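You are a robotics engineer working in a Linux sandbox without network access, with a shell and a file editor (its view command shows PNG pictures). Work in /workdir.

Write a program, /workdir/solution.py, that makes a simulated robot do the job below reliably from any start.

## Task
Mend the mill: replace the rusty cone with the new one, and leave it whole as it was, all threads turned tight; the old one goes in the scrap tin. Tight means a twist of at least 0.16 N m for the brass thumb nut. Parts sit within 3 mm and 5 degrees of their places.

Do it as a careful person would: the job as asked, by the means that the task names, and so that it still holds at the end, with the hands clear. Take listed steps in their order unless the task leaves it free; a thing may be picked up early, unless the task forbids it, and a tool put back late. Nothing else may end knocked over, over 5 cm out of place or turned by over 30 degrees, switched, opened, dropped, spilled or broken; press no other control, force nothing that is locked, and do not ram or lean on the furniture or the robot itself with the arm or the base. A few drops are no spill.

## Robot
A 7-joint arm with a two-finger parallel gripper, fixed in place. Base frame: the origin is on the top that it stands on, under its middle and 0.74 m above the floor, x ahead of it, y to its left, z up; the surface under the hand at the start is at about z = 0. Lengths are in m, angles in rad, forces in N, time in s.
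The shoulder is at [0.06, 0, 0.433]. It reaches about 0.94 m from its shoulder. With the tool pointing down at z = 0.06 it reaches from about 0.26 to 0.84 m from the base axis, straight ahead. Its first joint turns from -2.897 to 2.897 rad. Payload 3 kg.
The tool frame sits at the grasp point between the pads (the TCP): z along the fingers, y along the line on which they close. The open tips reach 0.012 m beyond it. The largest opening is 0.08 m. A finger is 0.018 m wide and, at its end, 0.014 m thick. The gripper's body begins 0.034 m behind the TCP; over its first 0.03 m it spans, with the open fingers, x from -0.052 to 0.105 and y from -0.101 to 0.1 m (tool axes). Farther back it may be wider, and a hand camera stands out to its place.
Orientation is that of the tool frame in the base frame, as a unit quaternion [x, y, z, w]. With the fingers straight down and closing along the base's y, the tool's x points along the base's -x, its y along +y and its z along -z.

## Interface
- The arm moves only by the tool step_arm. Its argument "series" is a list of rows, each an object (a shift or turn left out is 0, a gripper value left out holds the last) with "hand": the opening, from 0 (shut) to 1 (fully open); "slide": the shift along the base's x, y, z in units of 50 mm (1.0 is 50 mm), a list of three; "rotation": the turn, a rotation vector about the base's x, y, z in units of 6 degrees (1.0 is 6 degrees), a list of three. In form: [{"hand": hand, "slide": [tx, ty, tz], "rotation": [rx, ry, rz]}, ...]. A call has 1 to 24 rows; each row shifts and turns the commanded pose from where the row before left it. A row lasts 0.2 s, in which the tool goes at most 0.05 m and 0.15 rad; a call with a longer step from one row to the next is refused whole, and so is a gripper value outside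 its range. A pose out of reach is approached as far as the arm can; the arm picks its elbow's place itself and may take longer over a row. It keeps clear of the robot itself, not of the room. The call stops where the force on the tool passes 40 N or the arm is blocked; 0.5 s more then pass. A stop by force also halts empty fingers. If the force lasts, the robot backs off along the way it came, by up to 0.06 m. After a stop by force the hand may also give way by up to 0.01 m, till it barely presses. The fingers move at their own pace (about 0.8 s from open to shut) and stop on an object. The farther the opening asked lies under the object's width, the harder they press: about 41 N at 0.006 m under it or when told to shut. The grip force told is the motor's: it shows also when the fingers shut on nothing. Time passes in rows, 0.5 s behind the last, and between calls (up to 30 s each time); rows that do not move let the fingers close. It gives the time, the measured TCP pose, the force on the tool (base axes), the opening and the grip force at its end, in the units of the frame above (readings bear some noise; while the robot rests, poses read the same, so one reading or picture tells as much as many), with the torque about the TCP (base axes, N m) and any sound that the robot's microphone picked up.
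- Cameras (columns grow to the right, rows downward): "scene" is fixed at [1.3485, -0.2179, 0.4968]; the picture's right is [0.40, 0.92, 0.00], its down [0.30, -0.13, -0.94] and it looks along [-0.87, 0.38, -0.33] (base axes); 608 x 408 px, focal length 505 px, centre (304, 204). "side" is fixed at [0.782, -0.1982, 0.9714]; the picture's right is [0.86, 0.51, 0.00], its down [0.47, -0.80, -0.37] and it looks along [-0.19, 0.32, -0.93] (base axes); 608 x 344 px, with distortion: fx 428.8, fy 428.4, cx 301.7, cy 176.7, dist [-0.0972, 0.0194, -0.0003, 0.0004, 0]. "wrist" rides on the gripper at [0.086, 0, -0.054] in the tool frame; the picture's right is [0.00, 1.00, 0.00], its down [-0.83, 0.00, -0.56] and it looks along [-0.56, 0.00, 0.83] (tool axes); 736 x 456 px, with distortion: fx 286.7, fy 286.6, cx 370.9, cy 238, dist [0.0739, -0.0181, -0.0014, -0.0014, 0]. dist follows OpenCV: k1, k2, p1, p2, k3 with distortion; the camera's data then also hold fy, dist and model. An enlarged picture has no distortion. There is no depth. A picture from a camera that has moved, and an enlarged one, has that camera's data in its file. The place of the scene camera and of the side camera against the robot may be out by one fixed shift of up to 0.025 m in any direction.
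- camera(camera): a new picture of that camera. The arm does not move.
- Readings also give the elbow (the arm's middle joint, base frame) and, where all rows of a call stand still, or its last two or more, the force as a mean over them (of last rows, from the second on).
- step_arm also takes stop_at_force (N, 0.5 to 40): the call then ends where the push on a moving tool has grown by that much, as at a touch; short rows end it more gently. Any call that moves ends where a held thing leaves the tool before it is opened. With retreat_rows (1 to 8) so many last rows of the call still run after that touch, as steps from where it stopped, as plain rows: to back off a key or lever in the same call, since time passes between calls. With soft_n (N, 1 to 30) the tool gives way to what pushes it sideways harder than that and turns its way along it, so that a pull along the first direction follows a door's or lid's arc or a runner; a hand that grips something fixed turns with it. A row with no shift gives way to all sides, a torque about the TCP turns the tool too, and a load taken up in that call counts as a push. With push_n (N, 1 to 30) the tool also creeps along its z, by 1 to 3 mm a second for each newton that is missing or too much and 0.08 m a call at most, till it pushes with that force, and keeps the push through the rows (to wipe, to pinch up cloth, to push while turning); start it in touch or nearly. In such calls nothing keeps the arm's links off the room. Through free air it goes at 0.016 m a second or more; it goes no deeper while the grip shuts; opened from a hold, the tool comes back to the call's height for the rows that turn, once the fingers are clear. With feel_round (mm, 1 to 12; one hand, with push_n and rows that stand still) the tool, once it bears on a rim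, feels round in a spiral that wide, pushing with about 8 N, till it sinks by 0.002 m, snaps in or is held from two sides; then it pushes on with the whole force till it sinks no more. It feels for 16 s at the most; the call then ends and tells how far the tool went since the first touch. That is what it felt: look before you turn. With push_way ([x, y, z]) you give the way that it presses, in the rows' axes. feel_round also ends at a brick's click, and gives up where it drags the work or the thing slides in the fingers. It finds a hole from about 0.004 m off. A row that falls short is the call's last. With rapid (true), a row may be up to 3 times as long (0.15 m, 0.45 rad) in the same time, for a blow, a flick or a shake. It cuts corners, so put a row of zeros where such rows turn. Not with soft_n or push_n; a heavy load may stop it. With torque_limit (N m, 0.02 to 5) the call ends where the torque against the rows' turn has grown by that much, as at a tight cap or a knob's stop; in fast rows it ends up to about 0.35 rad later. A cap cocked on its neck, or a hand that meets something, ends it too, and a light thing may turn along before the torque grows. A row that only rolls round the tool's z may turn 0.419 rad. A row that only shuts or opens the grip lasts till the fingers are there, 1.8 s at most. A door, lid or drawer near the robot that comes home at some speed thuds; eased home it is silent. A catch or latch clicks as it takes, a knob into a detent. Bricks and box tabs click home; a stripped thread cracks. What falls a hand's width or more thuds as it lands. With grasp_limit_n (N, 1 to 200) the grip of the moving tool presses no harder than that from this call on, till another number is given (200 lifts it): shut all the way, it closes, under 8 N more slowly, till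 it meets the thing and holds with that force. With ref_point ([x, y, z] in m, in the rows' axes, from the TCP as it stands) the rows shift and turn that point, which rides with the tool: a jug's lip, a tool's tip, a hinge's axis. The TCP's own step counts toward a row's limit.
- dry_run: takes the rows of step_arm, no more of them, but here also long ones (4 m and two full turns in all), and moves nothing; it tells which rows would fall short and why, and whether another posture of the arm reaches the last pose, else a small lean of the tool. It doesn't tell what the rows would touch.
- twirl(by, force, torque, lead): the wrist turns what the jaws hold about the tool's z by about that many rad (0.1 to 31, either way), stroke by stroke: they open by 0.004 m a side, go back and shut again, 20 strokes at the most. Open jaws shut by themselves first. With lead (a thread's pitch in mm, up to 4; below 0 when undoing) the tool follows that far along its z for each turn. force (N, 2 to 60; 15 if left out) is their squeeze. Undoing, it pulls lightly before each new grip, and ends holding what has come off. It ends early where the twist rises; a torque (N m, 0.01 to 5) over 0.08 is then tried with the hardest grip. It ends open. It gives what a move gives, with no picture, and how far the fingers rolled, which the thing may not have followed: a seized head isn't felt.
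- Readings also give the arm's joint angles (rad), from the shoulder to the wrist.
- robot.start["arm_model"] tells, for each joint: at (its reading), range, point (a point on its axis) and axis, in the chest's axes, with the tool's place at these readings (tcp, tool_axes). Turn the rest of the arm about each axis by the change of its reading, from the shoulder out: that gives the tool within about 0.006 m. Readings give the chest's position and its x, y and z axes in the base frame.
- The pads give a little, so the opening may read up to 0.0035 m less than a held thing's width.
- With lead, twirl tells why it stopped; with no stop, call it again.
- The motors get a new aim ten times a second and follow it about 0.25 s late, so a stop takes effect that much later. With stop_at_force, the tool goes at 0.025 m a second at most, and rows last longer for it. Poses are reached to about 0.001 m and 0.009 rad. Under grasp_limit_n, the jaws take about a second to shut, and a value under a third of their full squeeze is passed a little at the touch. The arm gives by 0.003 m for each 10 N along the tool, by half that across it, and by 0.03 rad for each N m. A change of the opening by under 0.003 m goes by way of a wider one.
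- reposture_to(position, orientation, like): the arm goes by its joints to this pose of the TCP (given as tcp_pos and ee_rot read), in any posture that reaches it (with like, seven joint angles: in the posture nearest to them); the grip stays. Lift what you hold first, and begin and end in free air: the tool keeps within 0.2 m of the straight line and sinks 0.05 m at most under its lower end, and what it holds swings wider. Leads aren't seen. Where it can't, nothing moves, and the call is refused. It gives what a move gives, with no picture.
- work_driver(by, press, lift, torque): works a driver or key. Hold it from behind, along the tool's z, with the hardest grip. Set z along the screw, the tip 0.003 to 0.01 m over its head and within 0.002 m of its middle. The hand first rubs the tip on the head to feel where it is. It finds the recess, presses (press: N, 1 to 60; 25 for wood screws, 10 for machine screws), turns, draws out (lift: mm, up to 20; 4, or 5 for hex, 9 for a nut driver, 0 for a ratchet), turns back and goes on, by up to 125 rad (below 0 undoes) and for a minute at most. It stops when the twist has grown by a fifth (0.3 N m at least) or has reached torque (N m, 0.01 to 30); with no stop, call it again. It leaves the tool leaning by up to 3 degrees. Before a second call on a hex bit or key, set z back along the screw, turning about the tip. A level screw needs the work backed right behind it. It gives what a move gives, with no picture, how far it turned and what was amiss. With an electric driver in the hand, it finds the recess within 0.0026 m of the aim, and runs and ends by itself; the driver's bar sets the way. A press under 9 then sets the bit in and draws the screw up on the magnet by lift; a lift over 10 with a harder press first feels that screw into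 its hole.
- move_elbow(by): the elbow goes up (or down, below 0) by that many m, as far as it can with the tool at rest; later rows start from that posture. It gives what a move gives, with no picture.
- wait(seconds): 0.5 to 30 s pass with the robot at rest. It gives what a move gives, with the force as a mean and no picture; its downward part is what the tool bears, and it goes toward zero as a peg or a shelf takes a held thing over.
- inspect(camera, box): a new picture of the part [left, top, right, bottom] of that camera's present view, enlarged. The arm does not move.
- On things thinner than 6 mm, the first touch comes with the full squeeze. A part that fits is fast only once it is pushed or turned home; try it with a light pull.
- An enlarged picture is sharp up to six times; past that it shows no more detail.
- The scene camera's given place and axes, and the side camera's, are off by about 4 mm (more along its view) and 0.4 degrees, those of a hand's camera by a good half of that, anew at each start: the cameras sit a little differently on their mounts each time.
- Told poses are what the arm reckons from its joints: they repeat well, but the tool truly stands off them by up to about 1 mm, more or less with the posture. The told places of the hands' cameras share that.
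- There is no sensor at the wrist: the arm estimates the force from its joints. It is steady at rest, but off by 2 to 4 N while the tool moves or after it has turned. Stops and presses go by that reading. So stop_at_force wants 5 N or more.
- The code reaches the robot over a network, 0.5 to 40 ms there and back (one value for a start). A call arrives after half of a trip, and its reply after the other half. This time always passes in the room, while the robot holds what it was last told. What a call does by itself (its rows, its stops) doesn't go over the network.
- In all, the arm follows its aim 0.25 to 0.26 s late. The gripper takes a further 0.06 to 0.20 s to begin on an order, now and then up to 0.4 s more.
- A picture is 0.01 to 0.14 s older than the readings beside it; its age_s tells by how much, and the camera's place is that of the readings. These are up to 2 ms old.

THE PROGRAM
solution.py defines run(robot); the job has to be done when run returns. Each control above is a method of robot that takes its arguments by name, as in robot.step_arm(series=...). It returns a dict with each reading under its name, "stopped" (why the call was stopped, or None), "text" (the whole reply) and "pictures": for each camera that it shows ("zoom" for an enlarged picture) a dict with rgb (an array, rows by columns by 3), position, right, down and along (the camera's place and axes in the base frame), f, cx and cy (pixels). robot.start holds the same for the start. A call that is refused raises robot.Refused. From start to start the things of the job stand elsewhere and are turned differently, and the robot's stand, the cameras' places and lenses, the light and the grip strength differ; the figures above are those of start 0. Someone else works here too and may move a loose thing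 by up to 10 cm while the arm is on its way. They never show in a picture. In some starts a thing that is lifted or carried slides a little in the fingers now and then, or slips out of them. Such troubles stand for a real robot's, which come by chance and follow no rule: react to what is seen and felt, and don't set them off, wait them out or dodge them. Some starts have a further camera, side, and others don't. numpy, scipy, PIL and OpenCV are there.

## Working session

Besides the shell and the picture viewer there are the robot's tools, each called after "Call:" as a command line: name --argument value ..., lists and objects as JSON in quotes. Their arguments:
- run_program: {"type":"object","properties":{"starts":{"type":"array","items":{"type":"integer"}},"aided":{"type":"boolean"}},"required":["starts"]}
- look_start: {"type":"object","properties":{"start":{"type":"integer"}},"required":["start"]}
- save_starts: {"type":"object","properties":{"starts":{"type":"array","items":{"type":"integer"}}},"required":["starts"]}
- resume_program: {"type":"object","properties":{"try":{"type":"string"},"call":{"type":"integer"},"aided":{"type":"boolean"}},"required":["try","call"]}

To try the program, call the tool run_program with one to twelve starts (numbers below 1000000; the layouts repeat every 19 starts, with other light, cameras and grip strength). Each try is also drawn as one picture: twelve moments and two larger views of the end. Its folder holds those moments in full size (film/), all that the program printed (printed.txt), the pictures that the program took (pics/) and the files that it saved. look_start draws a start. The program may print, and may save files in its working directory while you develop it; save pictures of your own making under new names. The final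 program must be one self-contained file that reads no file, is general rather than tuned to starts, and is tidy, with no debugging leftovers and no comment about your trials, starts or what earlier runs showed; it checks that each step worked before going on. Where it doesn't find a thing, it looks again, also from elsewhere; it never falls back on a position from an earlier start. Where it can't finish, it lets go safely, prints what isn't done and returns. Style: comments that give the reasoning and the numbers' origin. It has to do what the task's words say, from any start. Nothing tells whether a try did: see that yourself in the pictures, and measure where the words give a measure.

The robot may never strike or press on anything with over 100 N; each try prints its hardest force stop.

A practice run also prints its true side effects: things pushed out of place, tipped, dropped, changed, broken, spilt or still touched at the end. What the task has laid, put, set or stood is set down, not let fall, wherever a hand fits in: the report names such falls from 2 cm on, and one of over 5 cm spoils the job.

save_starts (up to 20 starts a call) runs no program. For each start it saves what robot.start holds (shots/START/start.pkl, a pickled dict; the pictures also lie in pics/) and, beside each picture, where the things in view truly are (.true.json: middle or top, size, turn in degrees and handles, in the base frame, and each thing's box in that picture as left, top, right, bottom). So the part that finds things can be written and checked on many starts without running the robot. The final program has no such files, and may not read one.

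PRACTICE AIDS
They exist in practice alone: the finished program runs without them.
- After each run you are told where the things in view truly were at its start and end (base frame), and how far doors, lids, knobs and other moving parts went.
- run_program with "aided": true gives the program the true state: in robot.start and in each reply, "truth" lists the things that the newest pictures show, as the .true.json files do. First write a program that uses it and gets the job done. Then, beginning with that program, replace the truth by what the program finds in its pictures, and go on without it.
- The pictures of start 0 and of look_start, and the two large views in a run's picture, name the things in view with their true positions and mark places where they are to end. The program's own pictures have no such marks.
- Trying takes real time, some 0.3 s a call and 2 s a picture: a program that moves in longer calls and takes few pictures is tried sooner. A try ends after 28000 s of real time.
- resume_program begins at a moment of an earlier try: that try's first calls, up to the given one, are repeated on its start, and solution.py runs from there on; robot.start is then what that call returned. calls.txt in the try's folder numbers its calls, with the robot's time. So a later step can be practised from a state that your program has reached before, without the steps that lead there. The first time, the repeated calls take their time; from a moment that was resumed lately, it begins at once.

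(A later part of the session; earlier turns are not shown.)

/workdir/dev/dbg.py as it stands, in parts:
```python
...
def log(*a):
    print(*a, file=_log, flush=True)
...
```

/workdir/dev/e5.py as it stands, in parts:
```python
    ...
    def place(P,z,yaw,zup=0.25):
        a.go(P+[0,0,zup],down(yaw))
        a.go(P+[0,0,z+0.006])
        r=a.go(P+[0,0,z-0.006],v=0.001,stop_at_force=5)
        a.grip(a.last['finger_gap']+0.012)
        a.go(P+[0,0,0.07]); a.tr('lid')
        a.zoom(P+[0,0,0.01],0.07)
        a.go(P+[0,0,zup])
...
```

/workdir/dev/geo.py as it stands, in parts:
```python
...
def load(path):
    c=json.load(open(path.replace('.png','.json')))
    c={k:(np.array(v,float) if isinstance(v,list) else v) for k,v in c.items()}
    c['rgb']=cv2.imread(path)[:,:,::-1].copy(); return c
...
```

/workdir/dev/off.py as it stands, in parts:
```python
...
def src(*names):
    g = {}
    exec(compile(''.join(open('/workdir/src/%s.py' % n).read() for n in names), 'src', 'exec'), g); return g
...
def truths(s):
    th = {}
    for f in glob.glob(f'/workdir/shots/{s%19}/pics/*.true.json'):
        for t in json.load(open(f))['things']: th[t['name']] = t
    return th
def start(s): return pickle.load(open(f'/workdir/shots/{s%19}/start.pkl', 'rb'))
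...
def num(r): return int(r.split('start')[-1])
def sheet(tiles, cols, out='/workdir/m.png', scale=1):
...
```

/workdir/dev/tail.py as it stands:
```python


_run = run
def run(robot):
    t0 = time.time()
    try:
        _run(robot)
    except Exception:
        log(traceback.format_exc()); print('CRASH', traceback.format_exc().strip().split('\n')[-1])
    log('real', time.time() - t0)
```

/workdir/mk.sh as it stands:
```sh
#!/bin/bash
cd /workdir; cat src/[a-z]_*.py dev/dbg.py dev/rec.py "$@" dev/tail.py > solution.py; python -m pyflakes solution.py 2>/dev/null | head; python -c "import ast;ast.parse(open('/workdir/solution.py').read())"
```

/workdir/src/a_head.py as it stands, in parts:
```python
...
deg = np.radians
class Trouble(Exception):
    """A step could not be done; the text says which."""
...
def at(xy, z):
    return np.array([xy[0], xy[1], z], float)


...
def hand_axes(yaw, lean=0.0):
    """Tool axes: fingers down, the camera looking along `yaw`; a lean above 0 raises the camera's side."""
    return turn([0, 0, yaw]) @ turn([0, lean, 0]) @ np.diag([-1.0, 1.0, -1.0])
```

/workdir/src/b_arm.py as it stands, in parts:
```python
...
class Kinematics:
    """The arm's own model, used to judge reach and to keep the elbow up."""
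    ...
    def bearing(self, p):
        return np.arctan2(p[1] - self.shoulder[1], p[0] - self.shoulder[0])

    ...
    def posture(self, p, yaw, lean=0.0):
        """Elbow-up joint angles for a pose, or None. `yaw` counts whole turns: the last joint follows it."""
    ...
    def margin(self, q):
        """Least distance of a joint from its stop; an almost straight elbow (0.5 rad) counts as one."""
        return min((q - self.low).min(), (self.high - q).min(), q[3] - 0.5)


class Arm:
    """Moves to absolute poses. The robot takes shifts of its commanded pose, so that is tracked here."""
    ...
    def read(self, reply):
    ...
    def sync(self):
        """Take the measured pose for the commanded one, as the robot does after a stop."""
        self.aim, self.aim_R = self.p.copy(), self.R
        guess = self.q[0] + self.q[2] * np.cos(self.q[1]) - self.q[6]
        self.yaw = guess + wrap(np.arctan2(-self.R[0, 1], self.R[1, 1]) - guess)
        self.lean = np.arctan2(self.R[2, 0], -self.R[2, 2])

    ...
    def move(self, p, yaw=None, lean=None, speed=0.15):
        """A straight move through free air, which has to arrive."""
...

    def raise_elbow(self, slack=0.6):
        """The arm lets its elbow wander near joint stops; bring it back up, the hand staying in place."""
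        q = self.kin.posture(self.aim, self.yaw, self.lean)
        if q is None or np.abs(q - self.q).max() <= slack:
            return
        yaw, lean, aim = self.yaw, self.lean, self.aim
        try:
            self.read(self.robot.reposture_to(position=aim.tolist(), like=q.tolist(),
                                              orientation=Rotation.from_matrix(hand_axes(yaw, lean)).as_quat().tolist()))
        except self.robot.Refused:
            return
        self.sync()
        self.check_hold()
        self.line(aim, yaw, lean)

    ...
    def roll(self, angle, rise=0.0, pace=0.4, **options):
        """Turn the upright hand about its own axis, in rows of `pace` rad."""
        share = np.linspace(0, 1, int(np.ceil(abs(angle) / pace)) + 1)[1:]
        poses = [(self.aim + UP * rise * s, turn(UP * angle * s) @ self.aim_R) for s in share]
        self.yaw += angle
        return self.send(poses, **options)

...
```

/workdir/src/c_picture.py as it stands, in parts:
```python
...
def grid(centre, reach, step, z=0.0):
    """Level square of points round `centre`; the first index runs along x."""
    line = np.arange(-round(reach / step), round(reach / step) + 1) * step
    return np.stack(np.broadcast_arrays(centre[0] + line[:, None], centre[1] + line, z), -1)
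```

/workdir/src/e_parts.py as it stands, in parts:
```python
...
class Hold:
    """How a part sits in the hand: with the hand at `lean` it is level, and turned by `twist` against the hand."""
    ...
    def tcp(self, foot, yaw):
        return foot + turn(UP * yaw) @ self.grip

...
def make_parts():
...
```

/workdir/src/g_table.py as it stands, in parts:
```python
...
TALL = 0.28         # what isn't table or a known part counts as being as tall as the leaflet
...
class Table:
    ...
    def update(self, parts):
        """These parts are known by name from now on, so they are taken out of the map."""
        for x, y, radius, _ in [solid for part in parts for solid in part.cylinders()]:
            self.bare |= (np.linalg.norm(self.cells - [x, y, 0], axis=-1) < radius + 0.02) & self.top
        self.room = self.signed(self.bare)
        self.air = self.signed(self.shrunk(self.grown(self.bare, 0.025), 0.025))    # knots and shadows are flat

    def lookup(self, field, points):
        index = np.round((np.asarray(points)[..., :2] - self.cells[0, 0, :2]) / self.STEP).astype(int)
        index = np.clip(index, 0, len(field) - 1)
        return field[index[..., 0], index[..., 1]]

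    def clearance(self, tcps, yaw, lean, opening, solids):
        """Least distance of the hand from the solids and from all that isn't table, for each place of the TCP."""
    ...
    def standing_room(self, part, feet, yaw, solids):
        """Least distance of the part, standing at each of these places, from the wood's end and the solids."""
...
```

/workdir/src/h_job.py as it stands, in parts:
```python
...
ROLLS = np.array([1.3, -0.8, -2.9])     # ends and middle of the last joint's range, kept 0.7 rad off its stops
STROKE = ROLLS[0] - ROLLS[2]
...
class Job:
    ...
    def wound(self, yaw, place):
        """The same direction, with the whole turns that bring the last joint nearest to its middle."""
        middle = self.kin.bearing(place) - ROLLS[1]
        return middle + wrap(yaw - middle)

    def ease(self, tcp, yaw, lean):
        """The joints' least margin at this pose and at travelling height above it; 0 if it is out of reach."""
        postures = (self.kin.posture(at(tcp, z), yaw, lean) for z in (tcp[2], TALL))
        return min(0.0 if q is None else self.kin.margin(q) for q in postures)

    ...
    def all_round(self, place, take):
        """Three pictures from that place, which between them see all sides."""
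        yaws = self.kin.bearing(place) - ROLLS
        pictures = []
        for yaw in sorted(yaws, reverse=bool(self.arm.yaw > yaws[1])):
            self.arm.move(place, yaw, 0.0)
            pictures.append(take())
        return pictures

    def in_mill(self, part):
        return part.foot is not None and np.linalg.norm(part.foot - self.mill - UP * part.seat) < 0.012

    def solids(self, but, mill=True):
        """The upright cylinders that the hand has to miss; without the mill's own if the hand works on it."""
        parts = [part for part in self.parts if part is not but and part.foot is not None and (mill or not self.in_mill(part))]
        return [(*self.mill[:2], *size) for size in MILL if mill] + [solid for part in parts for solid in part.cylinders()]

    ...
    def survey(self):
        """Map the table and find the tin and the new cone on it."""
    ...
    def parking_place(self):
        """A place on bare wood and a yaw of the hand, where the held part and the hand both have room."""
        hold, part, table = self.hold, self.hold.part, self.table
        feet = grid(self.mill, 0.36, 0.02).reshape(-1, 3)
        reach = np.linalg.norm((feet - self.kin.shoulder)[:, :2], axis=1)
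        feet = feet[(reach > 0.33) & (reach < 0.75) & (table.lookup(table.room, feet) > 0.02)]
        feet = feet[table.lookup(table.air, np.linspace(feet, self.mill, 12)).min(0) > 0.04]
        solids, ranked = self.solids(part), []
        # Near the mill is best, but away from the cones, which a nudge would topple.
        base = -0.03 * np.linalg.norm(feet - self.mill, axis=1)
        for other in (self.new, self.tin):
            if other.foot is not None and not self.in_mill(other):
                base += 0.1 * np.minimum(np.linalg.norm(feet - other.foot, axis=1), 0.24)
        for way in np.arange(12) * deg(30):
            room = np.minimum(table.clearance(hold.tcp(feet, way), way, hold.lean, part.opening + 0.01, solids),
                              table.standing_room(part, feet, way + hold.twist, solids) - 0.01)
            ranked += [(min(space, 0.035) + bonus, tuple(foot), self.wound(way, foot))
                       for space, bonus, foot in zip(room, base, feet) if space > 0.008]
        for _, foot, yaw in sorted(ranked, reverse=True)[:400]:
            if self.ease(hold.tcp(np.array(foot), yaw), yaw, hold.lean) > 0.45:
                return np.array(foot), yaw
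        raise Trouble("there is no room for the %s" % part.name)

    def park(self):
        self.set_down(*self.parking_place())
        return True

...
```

```bash
cd /workdir && cut -c1-200 runs/020_start19/log.txt | head -70
```

```text
  send 17 [ 0.41  -0.051  0.48 ] yaw -1.44 q [-0.24 -0.65  0.08  2.55  0.05  1.24  1.25] 4.0
  send 25 [ 0.41  -0.051  0.48 ] yaw 0.66 q [ 0.23 -0.68 -0.32  2.54 -0.21  1.26 -0.61] 10.1
  send 25 [ 0.41  -0.051  0.481] yaw 2.76 q [ 0.73 -0.87 -0.69  2.52 -0.52  1.39 -2.42] 16.1
  send 8 [0.55  0.121 0.48 ] yaw 2.76 q [ 1.08 -0.23 -0.78  2.12 -0.18  1.19 -2.38] 18.4
  send 7 [0.551 0.121 0.29 ] yaw 3.14 q [ 1.14  0.14 -0.9   2.36  0.17  0.7  -3.02] 20.3
  send 25 [0.551 0.121 0.29 ] yaw 1.04 q [ 1.43  0.24 -1.18  2.35  0.34  0.73 -1.04] 26.4
  send 25 [0.55  0.121 0.29 ] yaw -1.06 q [ 1.66  0.64 -1.45  2.31  0.83  0.93  0.72] 32.5
calibrate  -> True t 32.5 real 17
find_mill -> None t 32.5 real 18
  send 5 [0.55 0.12 0.42] yaw -1.06 q [ 1.9   0.63 -1.82  2.19  0.66  1.21  0.81] 34.4
  send 25 [0.551 0.12  0.42 ] yaw 1.04 q [ 2.21  0.26 -2.02  2.22  0.27  1.06 -1.  ] 40.5
  send 25 [0.551 0.12  0.42 ] yaw 3.14 q [ 2.42  0.19 -2.21  2.23  0.18  1.04 -3.04] 46.5
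survey -> None t 46.5 real 26
  send 7 [0.55  0.12  0.215] yaw 3.14 q [ 2.46 -0.41 -2.27  2.35 -0.58  0.6  -2.5 ] 49.0
  send 25 [0.551 0.12  0.215] yaw 1.04 q [ 2.47 -0.41 -2.28  2.35 -0.57  0.59 -0.4 ] 55.1
  send 25 [0.551 0.12  0.215] yaw -1.06 q [ 2.52 -0.38 -2.33  2.36 -0.52  0.57  1.67] 61.1
calibrate  -> True t 61.1 real 33
  send 1 [0.551 0.12  0.215] yaw -1.06 q [ 2.52 -0.38 -2.33  2.36 -0.52  0.57  1.67] 62.1
  send 1 [0.551 0.12  0.215] yaw -1.06 q [ 2.52 -0.38 -2.33  2.36 -0.52  0.57  1.67] 62.9
  send 20 [0.55  0.12  0.202] yaw -1.06 q [ 2.51 -0.43 -2.33  2.35 -0.6   0.57  1.72] 68.0
nut top    [0.5505 0.1198 0.2024] yaw -60.7 F [-0.1, 1.7, -1.1] gap 0.0 q [ 2.5 -0.4 -2.3  2.4 -0.6  0.6  1.7] t 68.0 stopped in row 16: the force on the tool changed by as much 
  send 2 [0.55  0.12  0.215] yaw -1.06 q [ 2.48 -0.4  -2.29  2.36 -0.56  0.59  1.7 ] 68.9
real 36.29399585723877
```

```bash
cd /workdir && cat > dev/e15.py <<'E'
_send=Arm.send
def _s(self,poses,**o):
    r=_send(self,poses,**o); log('  send',len(poses),np.round(self.p,4),'yaw %.2f'%self.yaw,'q',np.round(self.q,2),self.reply['clock'],self.reply['elbow']); return r
Arm.send=_s
def run(robot):
    a=Arm(robot); M=np.array([0.55,0.12,0])
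    def sweep(pace):
        log('pace',pace); b=a.kin.bearing(a.p)
        for q7 in (1.3,-0.8,-2.9,-0.8,1.3): a.roll(b-q7-a.yaw,pace=pace)
    sweep(0.4)
    a.move(at(M,0.42)); sweep(0.4); a.move(at(M,0.29)); sweep(0.4); sweep(0.1)
    log('elbow'); a.read(robot.move_elbow(by=0.3)); log(a.p,a.q,a.reply['elbow'],a.reply['clock'],a.reply['text'][:200]); a.sync()
    sweep(0.2)
    a.move(at(M,0.29)+[-0.1,-0.2,0],a.yaw+2); a.move(at(M,0.29),a.yaw+2)
    log('elbow'); a.read(robot.move_elbow(by=0.3)); log(a.p,a.q,a.reply['elbow'],a.reply['clock'],a.reply['text'][:200]); a.sync()
E
./mk.sh dev/e15.py
```

```text
(no output)
```

Call:
run_program --starts '[19]'

```text
start 19: the program ran to its end; ended at 71 s after 31 calls; force stops 0; side effects: none; picture: runs/021_start19/film.png
truly, at the start (base frame, m): new cone middle [0.715, 0.081, 0.045], turned -3.0 degrees; brass hopper middle [0.55, 0.12, 0.117], turned 0.0 degrees; hopper lid middle [0.55, 0.12, 0.146], turned 0.0 degrees; mill crank middle [0.585, 0.12, 0.176], turned 0.0 degrees; brass thumb nut middle [0.55, 0.12, 0.182], turned 0.0 degrees; scrap top [0.792, 0.193, 0.004], turned 0.0 degrees
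truly, at the end (base frame, m): new cone middle [0.715, 0.081, 0.045], turned -3.0 degrees; brass hopper middle [0.55, 0.12, 0.117], turned 0.0 degrees; hopper lid middle [0.55, 0.12, 0.146], turned 0.0 degrees; mill crank middle [0.585, 0.12, 0.176], turned 0.0 degrees; brass thumb nut middle [0.55, 0.12, 0.182], turned 0.0 degrees; scrap top [0.792, 0.193, 0.004], turned 0.0 degrees; poppy mill leaflet middle [0.635, 0.398, 0.133], turned 0.0 degrees; scrap tin middle [0.792, 0.193, 0.015], turned 0.0 degrees
```

```bash
cd /workdir && cut -c1-200 runs/021_start19/log.txt | head -70
```

```text
pace 0.4
  send 4 [ 0.4103 -0.0507  0.4808] yaw -1.44 q [-0.24 -0.65  0.08  2.55  0.05  1.24  1.26] 1.3 [-0.06, 0.036, 0.7349]
  send 6 [ 0.4103 -0.051   0.4802] yaw 0.66 q [ 0.24 -0.68 -0.32  2.54 -0.21  1.26 -0.61] 3.1 [-0.0679, -0.058, 0.7281]
  send 6 [ 0.4104 -0.0513  0.4807] yaw 2.76 q [ 0.72 -0.86 -0.68  2.52 -0.51  1.39 -2.43] 4.8 [-0.0551, -0.169, 0.6871]
  send 6 [ 0.4107 -0.0511  0.4805] yaw 0.66 q [ 0.23 -0.68 -0.32  2.54 -0.21  1.26 -0.6 ] 6.5 [-0.0672, -0.0571, 0.7291]
  send 6 [ 0.4106 -0.0509  0.4806] yaw -1.44 q [-0.25 -0.65  0.09  2.55  0.06  1.24  1.26] 8.2 [-0.059, 0.038, 0.7349]
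  send 8 [0.5498 0.1205 0.4206] yaw -1.44 q [-0.15 -0.12  0.38  2.23  0.05  1.03  1.65] 10.3 [0.1011, 0.025, 0.7561]
pace 0.4
  send 1 [0.55   0.1208 0.4204] yaw -1.06 q [-0.13 -0.12  0.36  2.23  0.05  1.02  1.26] 11.1 [0.101, 0.0241, 0.7561]
  send 6 [0.5501 0.1202 0.4203] yaw 1.04 q [ 0.01 -0.12  0.23  2.23  0.03  1.03 -0.84] 12.8 [0.1031, 0.0191, 0.7559]
  send 6 [0.55   0.1207 0.4199] yaw 3.14 q [ 0.13 -0.12  0.11  2.23  0.02  1.02 -2.92] 14.5 [0.1031, 0.0151, 0.7559]
  send 6 [0.5503 0.1198 0.4197] yaw 1.04 q [ 0.03 -0.12  0.2   2.23  0.03  1.02 -0.81] 16.2 [0.1031, 0.018, 0.756]
  send 6 [0.5501 0.1201 0.42  ] yaw -1.06 q [-0.07 -0.12  0.3   2.23  0.04  1.02  1.27] 17.9 [0.1021, 0.022, 0.7561]
  send 5 [0.5498 0.1199 0.2904] yaw -1.06 q [-0.06  0.09  0.3   2.37 -0.04  0.69  1.32] 19.5 [0.167, 0.018, 0.7409]
pace 0.4
  send 1 [0.5497 0.1199 0.2901] yaw -1.06 q [-0.06  0.09  0.3   2.37 -0.04  0.69  1.32] 20.2 [0.167, 0.018, 0.7409]
  send 6 [0.5499 0.1201 0.2896] yaw 1.04 q [-0.15  0.09  0.39  2.37 -0.06  0.69 -0.77] 21.9 [0.168, 0.0151, 0.741]
  send 6 [0.55   0.1204 0.29  ] yaw 3.14 q [-0.24  0.09  0.48  2.37 -0.07  0.69 -2.86] 23.6 [0.1691, 0.012, 0.7411]
  send 6 [0.5499 0.1201 0.2899] yaw 1.04 q [-0.11  0.09  0.35  2.37 -0.05  0.69 -0.76] 25.3 [0.168, 0.016, 0.7408]
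  send 6 [0.5499 0.1197 0.2899] yaw -1.06 q [ 0.01  0.09  0.22  2.37 -0.03  0.69  1.32] 27.1 [0.1669, 0.02, 0.7411]
pace 0.1
  send 1 [0.5499 0.12   0.2899] yaw -1.06 q [ 0.01  0.09  0.22  2.37 -0.02  0.69  1.31] 27.8 [0.1669, 0.02, 0.7411]
  send 21 [0.5502 0.1201 0.2894] yaw 1.04 q [-0.21  0.09  0.44  2.37 -0.06  0.69 -0.76] 32.5 [0.1691, 0.013, 0.741]
  send 21 [0.5501 0.1204 0.2895] yaw 3.14 q [-0.31  0.1   0.55  2.37 -0.08  0.69 -2.84] 37.3 [0.1702, 0.01, 0.74]
  send 21 [0.5499 0.1199 0.2906] yaw 1.04 q [-0.16  0.09  0.4   2.37 -0.05  0.69 -0.76] 42.0 [0.1681, 0.0149, 0.7408]
  send 21 [0.5503 0.1199 0.2901] yaw -1.06 q [-0.03  0.09  0.27  2.37 -0.04  0.69  1.33] 46.8 [0.1679, 0.0191, 0.741]
elbow
[0.5503 0.1198 0.2901] [-0.033  0.087  0.272  2.368 -0.04   0.689  1.326] [0.1679, 0.0191, 0.741] 47.6 clock: 47.6
tcp_pos: [0.5503, 0.1198, 0.2901]
ee_rot: [0.504, 0.863, 0.0, 0.001]
ft_force: [-0.2, 1.8, -0.4]
wrist_torque: [-0.38, 0.21, -0.35]
finger_gap: 0.0801
gripper_force: 0.0
joint angles: [-0.
pace 0.2
  send 1 [0.5503 0.1198 0.2901] yaw -1.06 q [-0.03  0.09  0.27  2.37 -0.04  0.69  1.33] 48.3 [0.1679, 0.0191, 0.741]
  send 11 [0.5501 0.1203 0.2898] yaw 1.04 q [-0.12  0.09  0.36  2.36 -0.05  0.7  -0.77] 51.0 [0.1691, 0.016, 0.7409]
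  send 11 [0.5498 0.1204 0.2897] yaw 3.14 q [-0.34  0.1   0.58  2.37 -0.09  0.69 -2.84] 53.7 [0.17, 0.009, 0.7409]
  send 11 [0.5497 0.1199 0.2897] yaw 1.04 q [-0.19  0.09  0.43  2.37 -0.06  0.69 -0.75] 56.5 [0.1682, 0.014, 0.7409]
  send 11 [0.55 0.12 0.29] yaw -1.06 q [-0.06  0.09  0.3   2.37 -0.04  0.69  1.33] 59.2 [0.1668, 0.0179, 0.7407]
  send 24 [ 0.4498 -0.0799  0.2898] yaw 0.94 q [-0.16 -0.2  -0.04  2.72 -0.02  0.62 -1.13] 64.5 [0.076, -0.0059, 0.7588]
  send 24 [0.5492 0.1205 0.2897] yaw 2.94 q [ 0.15  0.08  0.09  2.37 -0.01  0.68 -2.69] 69.8 [0.1653, 0.023, 0.741]
elbow
[0.5492 0.1204 0.2898] [ 0.147  0.082  0.094  2.374 -0.012  0.684 -2.688] [0.1653, 0.023, 0.741] 70.6 clock: 70.6
tcp_pos: [0.5492, 0.1204, 0.2898]
ee_rot: [0.995, -0.101, 0.001, 0.0]
ft_force: [-4.7, -4.8, -1.8]
wrist_torque: [0.82, -1.02, 0.37]
finger_gap: 0.0801
gripper_force: 0.0
joint angles: [0.
real 24.912750244140625
```

```bash
cd /workdir && python - <<'E'
s=open('src/h_job.py').read()
s=s.replace('''        yaws = self.kin.bearing(place) - ROLLS
        pictures = []
        for yaw in sorted(yaws, reverse=bool(self.arm.yaw > yaws[1])):
            self.arm.move(place, yaw, 0.0)
            pictures.append(take())
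        return pictures
''','''        arm, pictures = self.arm, []
        arm.move(place, lean=0.0)
        yaws = self.kin.bearing(place) - ROLLS
        for yaw in sorted(yaws, reverse=bool(arm.yaw > yaws[1])):
            arm.roll(yaw - arm.yaw, pace=0.25)
            pictures.append(take())
        if place[2] > TALL:
            arm.raise_elbow()
        return pictures
''')
open('src/h_job.py','w').write(s)
s=open('src/b_arm.py').read()
s=s.replace("def raise_elbow(self, slack=0.6):","def raise_elbow(self, slack=0.5):")
s=s.replace('"""The arm lets its elbow wander near joint stops; bring it back up, the hand staying in place."""','"""The elbow wanders as the hand turns and travels; bring it back up, the hand staying in place."""')
open('src/b_arm.py','w').write(s)
E
cat > /tmp/t2.py <<'E'
import sys; sys.path.insert(0,'/workdir/dev')
from off import *
import time
G=src('a_head','b_arm','c_picture','d_fit','e_parts','f_eyes','g_table','h_job'); globals().update(G)
def job_of(run):
    d=pickle.load(open(run+'/survey.pkl','rb')); j=Job.__new__(Job); j.kin=Kinematics(start(num(run))); j.parts=make_parts()
    j.nut,j.crank,j.lid,j.hopper,j.rusty,j.new,j.tin=j.parts; j.mill=d['mill']; j.mill_yaw=d['yaw']; j.table=Table.__new__(Table); j.table.__dict__.update(d['table'])
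    for p,(f,y) in zip(j.parts,d['parts']): p.foot,p.yaw=f,y
    return j
if __name__=='__main__':
    j=job_of(sys.argv[1]); tb=j.table
    print([(p.name,p.foot) for p in j.parts], j.kin.shoulder)
    sheet([tb.bare*255.,tb.room*3000+100,tb.air*3000+100],3,scale=1.5)
    j.hold=Hold(j.nut,0); j.nut.foot=None
    print(j.parking_place())
E
python /tmp/t2.py runs/020_start19 2>&1 | tail -5
```

```text
  File "/tmp/t2.py", line 15, in <module>
    print(j.parking_place())
          ~~~~~~~~~~~~~~~^^
  File "src", line 953, in parking_place
Trouble: there is no room for the nut
```

View /workdir/m.png

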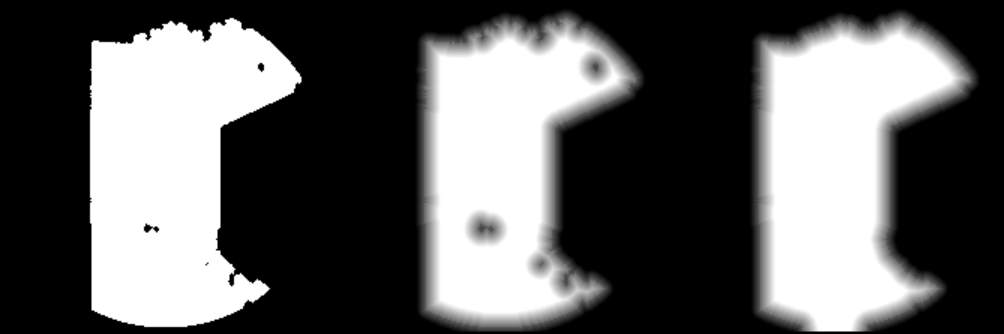

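```bash
cd /workdir && cat > /tmp/t3.py <<'E'
exec(open('/tmp/t2.py').read().split("if __name__")[0])
j=job_of('runs/020_start19')
for r in (0.33,0.36,0.4,0.45,0.5,0.6,0.7,0.75,0.8):
    for z in (0.014,0.28):
        q=j.kin.posture(np.array([0.06+r,0,z]),0.8); print(r,z,None if q is None else (np.round(q,2),round(j.kin.margin(q),2)),end=' | ')
    print()
h=Hold(j.nut,0); j.nut.foot=None; S=j.solids(j.nut); f=np.array([[0.55,-0.06,0],[0.38,0.12,0]])
print(S); print(j.table.clearance(h.tcp(f,0),0,0,0.05,S), j.table.standing_room(j.nut,f,0,S))
E
python /tmp/t3.py
```

```text
0.33 0.014 (array([-0.  ,  0.73,  0.  ,  2.7 ,  0.  , -0.29, -0.8 ]), np.float64(0.29)) | 0.33 0.28 (array([ 0.  , -0.39,  0.  ,  2.93, -0.  ,  0.6 , -0.8 ]), np.float64(0.11)) | 
0.36 0.014 (array([ 0.  ,  0.73,  0.  ,  2.62, -0.  , -0.21, -0.8 ]), np.float64(0.36)) | 0.36 0.28 (array([ 0.  , -0.29,  0.  ,  2.84, -0.  ,  0.59, -0.8 ]), np.float64(0.2)) | 
0.4 0.014 (array([ 0.  ,  0.74,  0.  ,  2.52, -0.  , -0.11, -0.8 ]), np.float64(0.46)) | 0.4 0.28 (array([ 0.  , -0.17,  0.  ,  2.71, -0.  ,  0.6 , -0.8 ]), np.float64(0.32)) | 
0.45 0.014 (array([ 0.  ,  0.76,  0.  ,  2.38,  0.  ,  0.  , -0.8 ]), np.float64(0.58)) | 0.45 0.28 (array([ 0.  , -0.03,  0.  ,  2.56, -0.  ,  0.62, -0.8 ]), np.float64(0.48)) | 
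0.5 0.014 (array([ 0.  ,  0.8 ,  0.  ,  2.22,  0.  ,  0.12, -0.8 ]), np.float64(0.69)) | 0.5 0.28 (array([ 0.  ,  0.09,  0.  ,  2.39, -0.  ,  0.66, -0.8 ]), np.float64(0.65)) | 
0.6 0.014 (array([ 0.  ,  0.94,  0.  ,  1.86, -0.  ,  0.35, -0.8 ]), np.float64(0.79)) | 0.6 0.28 (array([ 0.  ,  0.34,  0.  ,  2.02, -0.  ,  0.78, -0.8 ]), np.float64(1.02)) | 
0.7 0.014 (array([ 0.  ,  1.15,  0.  ,  1.37, -0.  ,  0.62, -0.8 ]), np.float64(0.58)) | 0.7 0.28 (array([ 0.  ,  0.62,  0.  ,  1.57, -0.  ,  0.95, -0.8 ]), np.float64(1.07)) | 
0.75 0.014 (array([ 0.  ,  1.34,  0.  ,  0.99, -0.  ,  0.81, -0.8 ]), np.float64(0.39)) | 0.75 0.28 (array([ 0.  ,  0.8 ,  0.  ,  1.26, -0.  ,  1.08, -0.8 ]), np.float64(0.76)) | 
0.8 0.014 None | 0.8 0.28 (array([ 0.  ,  1.11,  0.  ,  0.71, -0.  ,  1.32, -0.8 ]), np.float64(0.21)) | 
[(np.float64(0.5506930721851682), np.float64(0.1201204481082907), 0.106, 0.012), (np.float64(0.5506930721851682), np.float64(0.1201204481082907), 0.086, 0.082), (np.float64(0.5506930721851682), np.float64(0.1201204481082907), 0.005, 0.185), (np.float64(0.5506930721851682), np.float64(0.1201204481082907), 0.015, np.float64(0.173)), (np.float64(0.5856930721851682), np.float64(0.1201204481082907), 0.01, np.float64(0.162)), (np.float64(0.6206930721851682), np.float64(0.1201204481082907), 0.012, np.float64(0.197)), (np.float64(0.5506930721851682), np.float64(0.1201204481082907), 0.046, np.float64(0.14300000000000002)), (np.float64(0.5506930721851682), np.float64(0.1201204481082907), 0.016, np.float64(0.157)), (np.float64(0.5506930721851682), np.float64(0.1201204481082907), 0.044, np.float64(0.14)), (np.float64(0.5506930721851682), np.float64(0.1201204481082907), 0.018, np.float64(0.173)), (np.float64(0.7166930721851682), np.float64(0.0821204481082907), 0.018, np.float64(0.09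)), (np.float64(0.7786930721851681), np.float64(0.19812044810829071), 0.075, np.float64(0.03)), (np.float64(0.8026930721851682), np.float64(0.19812044810829071), 0.075, np.float64(0.03))]
[-0.032   0.0227] [0.0591 0.0497]
```

```bash
cd /workdir && cat > /tmp/t3.py <<'E'
exec(open('/tmp/t2.py').read().split("if __name__")[0])
for s in range(19):
    T=truths(s); k=Kinematics(start(s)); M=at(T['brass hopper']['centre'],0); b=k.bearing(M)
    def m(P,z):
        q=k.posture(at(P,z),k.bearing(P)+0.8); return 0 if q is None else round(float(k.margin(q)),2)
    C=at(T['new cone']['centre'],0); S=at(T['scrap']['top'],0); d=lambda P:round(float(np.linalg.norm((P-k.shoulder)[:2])),2)
    print(s,M[:2],'yaw',T['brass hopper']['yaw'],'r',d(M),[m(M,z) for z in (0.17,0.28,0.3,0.42)],'cone',d(C),[m(C,z) for z in (0.09,0.29)],'tin',d(S),[m(S,z) for z in (0.09,0.29)])
E
python /tmp/t3.py
```

```text
0 [0.55 0.12] yaw 0.0 r 0.5 [0.66, 0.66, 0.67, 0.8] cone 0.66 [0.86, 1.24] tin 0.76 [0.57, 0.7]
1 [0.5  0.12] yaw 0.0 r 0.46 [0.5, 0.5, 0.51, 0.65] cone 0.63 [0.92, 1.16] tin 0.73 [0.67, 0.9]
2 [0.5  0.12] yaw 0.0 r 0.46 [0.5, 0.5, 0.51, 0.65] cone 0.59 [0.99, 0.98] tin 0.68 [0.83, 1.19]
3 [0.304 0.403] yaw 45.0 r 0.47 [0.55, 0.55, 0.56, 0.7] cone 0.51 [0.74, 0.68] tin 0.75 [0.59, 0.74]
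4 [0.55 0.12] yaw 0.0 r 0.5 [0.66, 0.66, 0.67, 0.8] cone 0.71 [0.74, 1.03] tin 0.74 [0.62, 0.79]
5 [0.198 0.368] yaw 45.0 r 0.39 [0.3, 0.3, 0.31, 0.47] cone 0.49 [0.67, 0.61] tin 0.65 [0.89, 1.22]
6 [ 0.12 -0.35] yaw -90.0 r 0.36 [0.19, 0.18, 0.2, 0.37] cone 0.53 [0.8, 0.74] tin 0.71 [0.72, 0.99]
7 [0.233 0.403] yaw 45.0 r 0.44 [0.45, 0.44, 0.46, 0.6] cone 0.51 [0.73, 0.67] tin 0.69 [0.78, 1.09]
8 [ 0.403 -0.233] yaw -45.0 r 0.41 [0.37, 0.37, 0.38, 0.53] cone 0.63 [0.92, 1.16] tin 0.75 [0.61, 0.78]
9 [0.55 0.12] yaw 0.0 r 0.5 [0.66, 0.66, 0.67, 0.8] cone 0.63 [0.92, 1.16] tin 0.78 [0.41, 0.52]
10 [ 0.332 -0.233] yaw -45.0 r 0.36 [0.2, 0.19, 0.21, 0.37] cone 0.42 [0.46, 0.4] tin 0.57 [0.95, 0.9]
11 [0.45 0.12] yaw 0.0 r 0.41 [0.35, 0.35, 0.36, 0.51] cone 0.37 [0.32, 0.24] tin 0.64 [0.91, 1.18]
12 [0.445 0.262] yaw 45.0 r 0.47 [0.53, 0.53, 0.54, 0.68] cone 0.62 [0.94, 1.11] tin 0.7 [0.76, 1.06]
13 [0.198 0.368] yaw 45.0 r 0.39 [0.3, 0.3, 0.31, 0.47] cone 0.42 [0.45, 0.38] tin 0.57 [0.95, 0.91]
14 [0.304 0.403] yaw 45.0 r 0.47 [0.55, 0.55, 0.56, 0.7] cone 0.62 [0.94, 1.12] tin 0.77 [0.53, 0.63]
15 [0.375 0.332] yaw 45.0 r 0.46 [0.51, 0.51, 0.52, 0.65] cone 0.52 [0.79, 0.74] tin 0.67 [0.84, 1.22]
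16 [0.375 0.332] yaw 45.0 r 0.46 [0.51, 0.51, 0.52, 0.65] cone 0.66 [0.86, 1.24] tin 0.7 [0.76, 1.06]
17 [0.339 0.438] yaw 45.0 r 0.52 [0.72, 0.71, 0.73, 0.85] cone 0.66 [0.87, 1.25] tin 0.85 [0, 0]
18 [0.269 0.438] yaw 45.0 r 0.49 [0.6, 0.6, 0.61, 0.74] cone 0.63 [0.92, 1.15] tin 0.72 [0.71, 0.96]
```

```bash
cd /workdir && python - <<'E'
s=open('src/h_job.py').read()
old=s[s.index("        feet = grid(self.mill, 0.36, 0.02).reshape(-1, 3)"):s.index('        raise Trouble("there is no room')]
new='''        feet = grid(self.mill, 0.36, 0.02).reshape(-1, 3)
        feet = feet[table.lookup(table.room, feet) > 0.02]
        feet = feet[table.lookup(table.air, np.linspace(feet, self.mill, 12)).min(0) > 0.04]
        # Near the mill is best, but away from the cones, which a nudge would topple.
        merit = -0.03 * np.linalg.norm(feet - self.mill, axis=1)
        for other in (self.new, self.tin):
            if not self.in_mill(other):
                merit += 0.07 * np.minimum(np.linalg.norm(feet - other.foot, axis=1), 0.22)
        solids, ranked = self.solids(part), []
        for way in np.arange(12) * deg(30):
            tcps = hold.tcp(feet, way)
            room = np.minimum(table.clearance(tcps, way, hold.lean, part.opening + 0.01, solids),
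                              table.standing_room(part, feet, way + hold.twist, solids) - 0.01)
            # The joints are at ease with the wrist (0.2 m behind the TCP) 0.42 to 0.7 m from the shoulder's axis.
            wrists = tcps - 0.2 * hand_axes(way, hold.lean)[:, 2] - self.kin.shoulder
            strain = np.maximum(np.abs(np.linalg.norm(wrists[:, :2], axis=1) - 0.56) - 0.14, 0)
            scores = np.minimum(room, 0.035) + merit - 0.2 * strain
            ranked += [(scores[i], i, way) for i in np.flatnonzero((room > 0.008) & (strain < 0.08))]
        for _, i, way in sorted(ranked, reverse=True):
            yaw = self.wound(way, feet[i])
            if abs(self.kin.bearing(feet[i]) - yaw - ROLLS[1]) < STROKE / 2 and self.ease(hold.tcp(feet[i], yaw), yaw, hold.lean) > 0.2:
                return feet[i], yaw
'''
s=s.replace(old,new)
open('src/h_job.py','w').write(s)
E
./mk.sh
```

```text
(no output)
```

Call:
run_program --starts '[19]' --aided true

```text
start 19: the program ran to its end; ended at 766 s after 543 calls; force stops 0; side effects: none; picture: runs/022_start19/film.png
truly, at the start (base frame, m): new cone middle [0.715, 0.081, 0.045], turned -3.0 degrees; brass hopper middle [0.55, 0.12, 0.117], turned 0.0 degrees; hopper lid middle [0.55, 0.12, 0.146], turned 0.0 degrees; mill crank middle [0.585, 0.12, 0.176], turned 0.0 degrees; brass thumb nut middle [0.55, 0.12, 0.182], turned 0.0 degrees; scrap top [0.792, 0.193, 0.004], turned 0.0 degrees
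truly, at the end (base frame, m): new cone middle [0.55, 0.12, 0.128], turned -179.0 degrees; brass hopper middle [0.55, 0.12, 0.117], turned 49.0 degrees; hopper lid middle [0.55, 0.12, 0.146], turned 0.0 degrees; mill crank middle [0.585, 0.12, 0.176], turned 1.0 degrees; brass thumb nut middle [0.55, 0.12, 0.182], turned 0.0 degrees; rusty cone middle [0.771, 0.186, 0.049], turned -33.0 degrees; scrap top [0.792, 0.193, 0.004], turned 0.0 degrees; poppy mill leaflet middle [0.635, 0.398, 0.133], turned 0.0 degrees; scrap tin middle [0.792, 0.193, 0.015], turned 0.0 degrees
looking for the hopper
done
```

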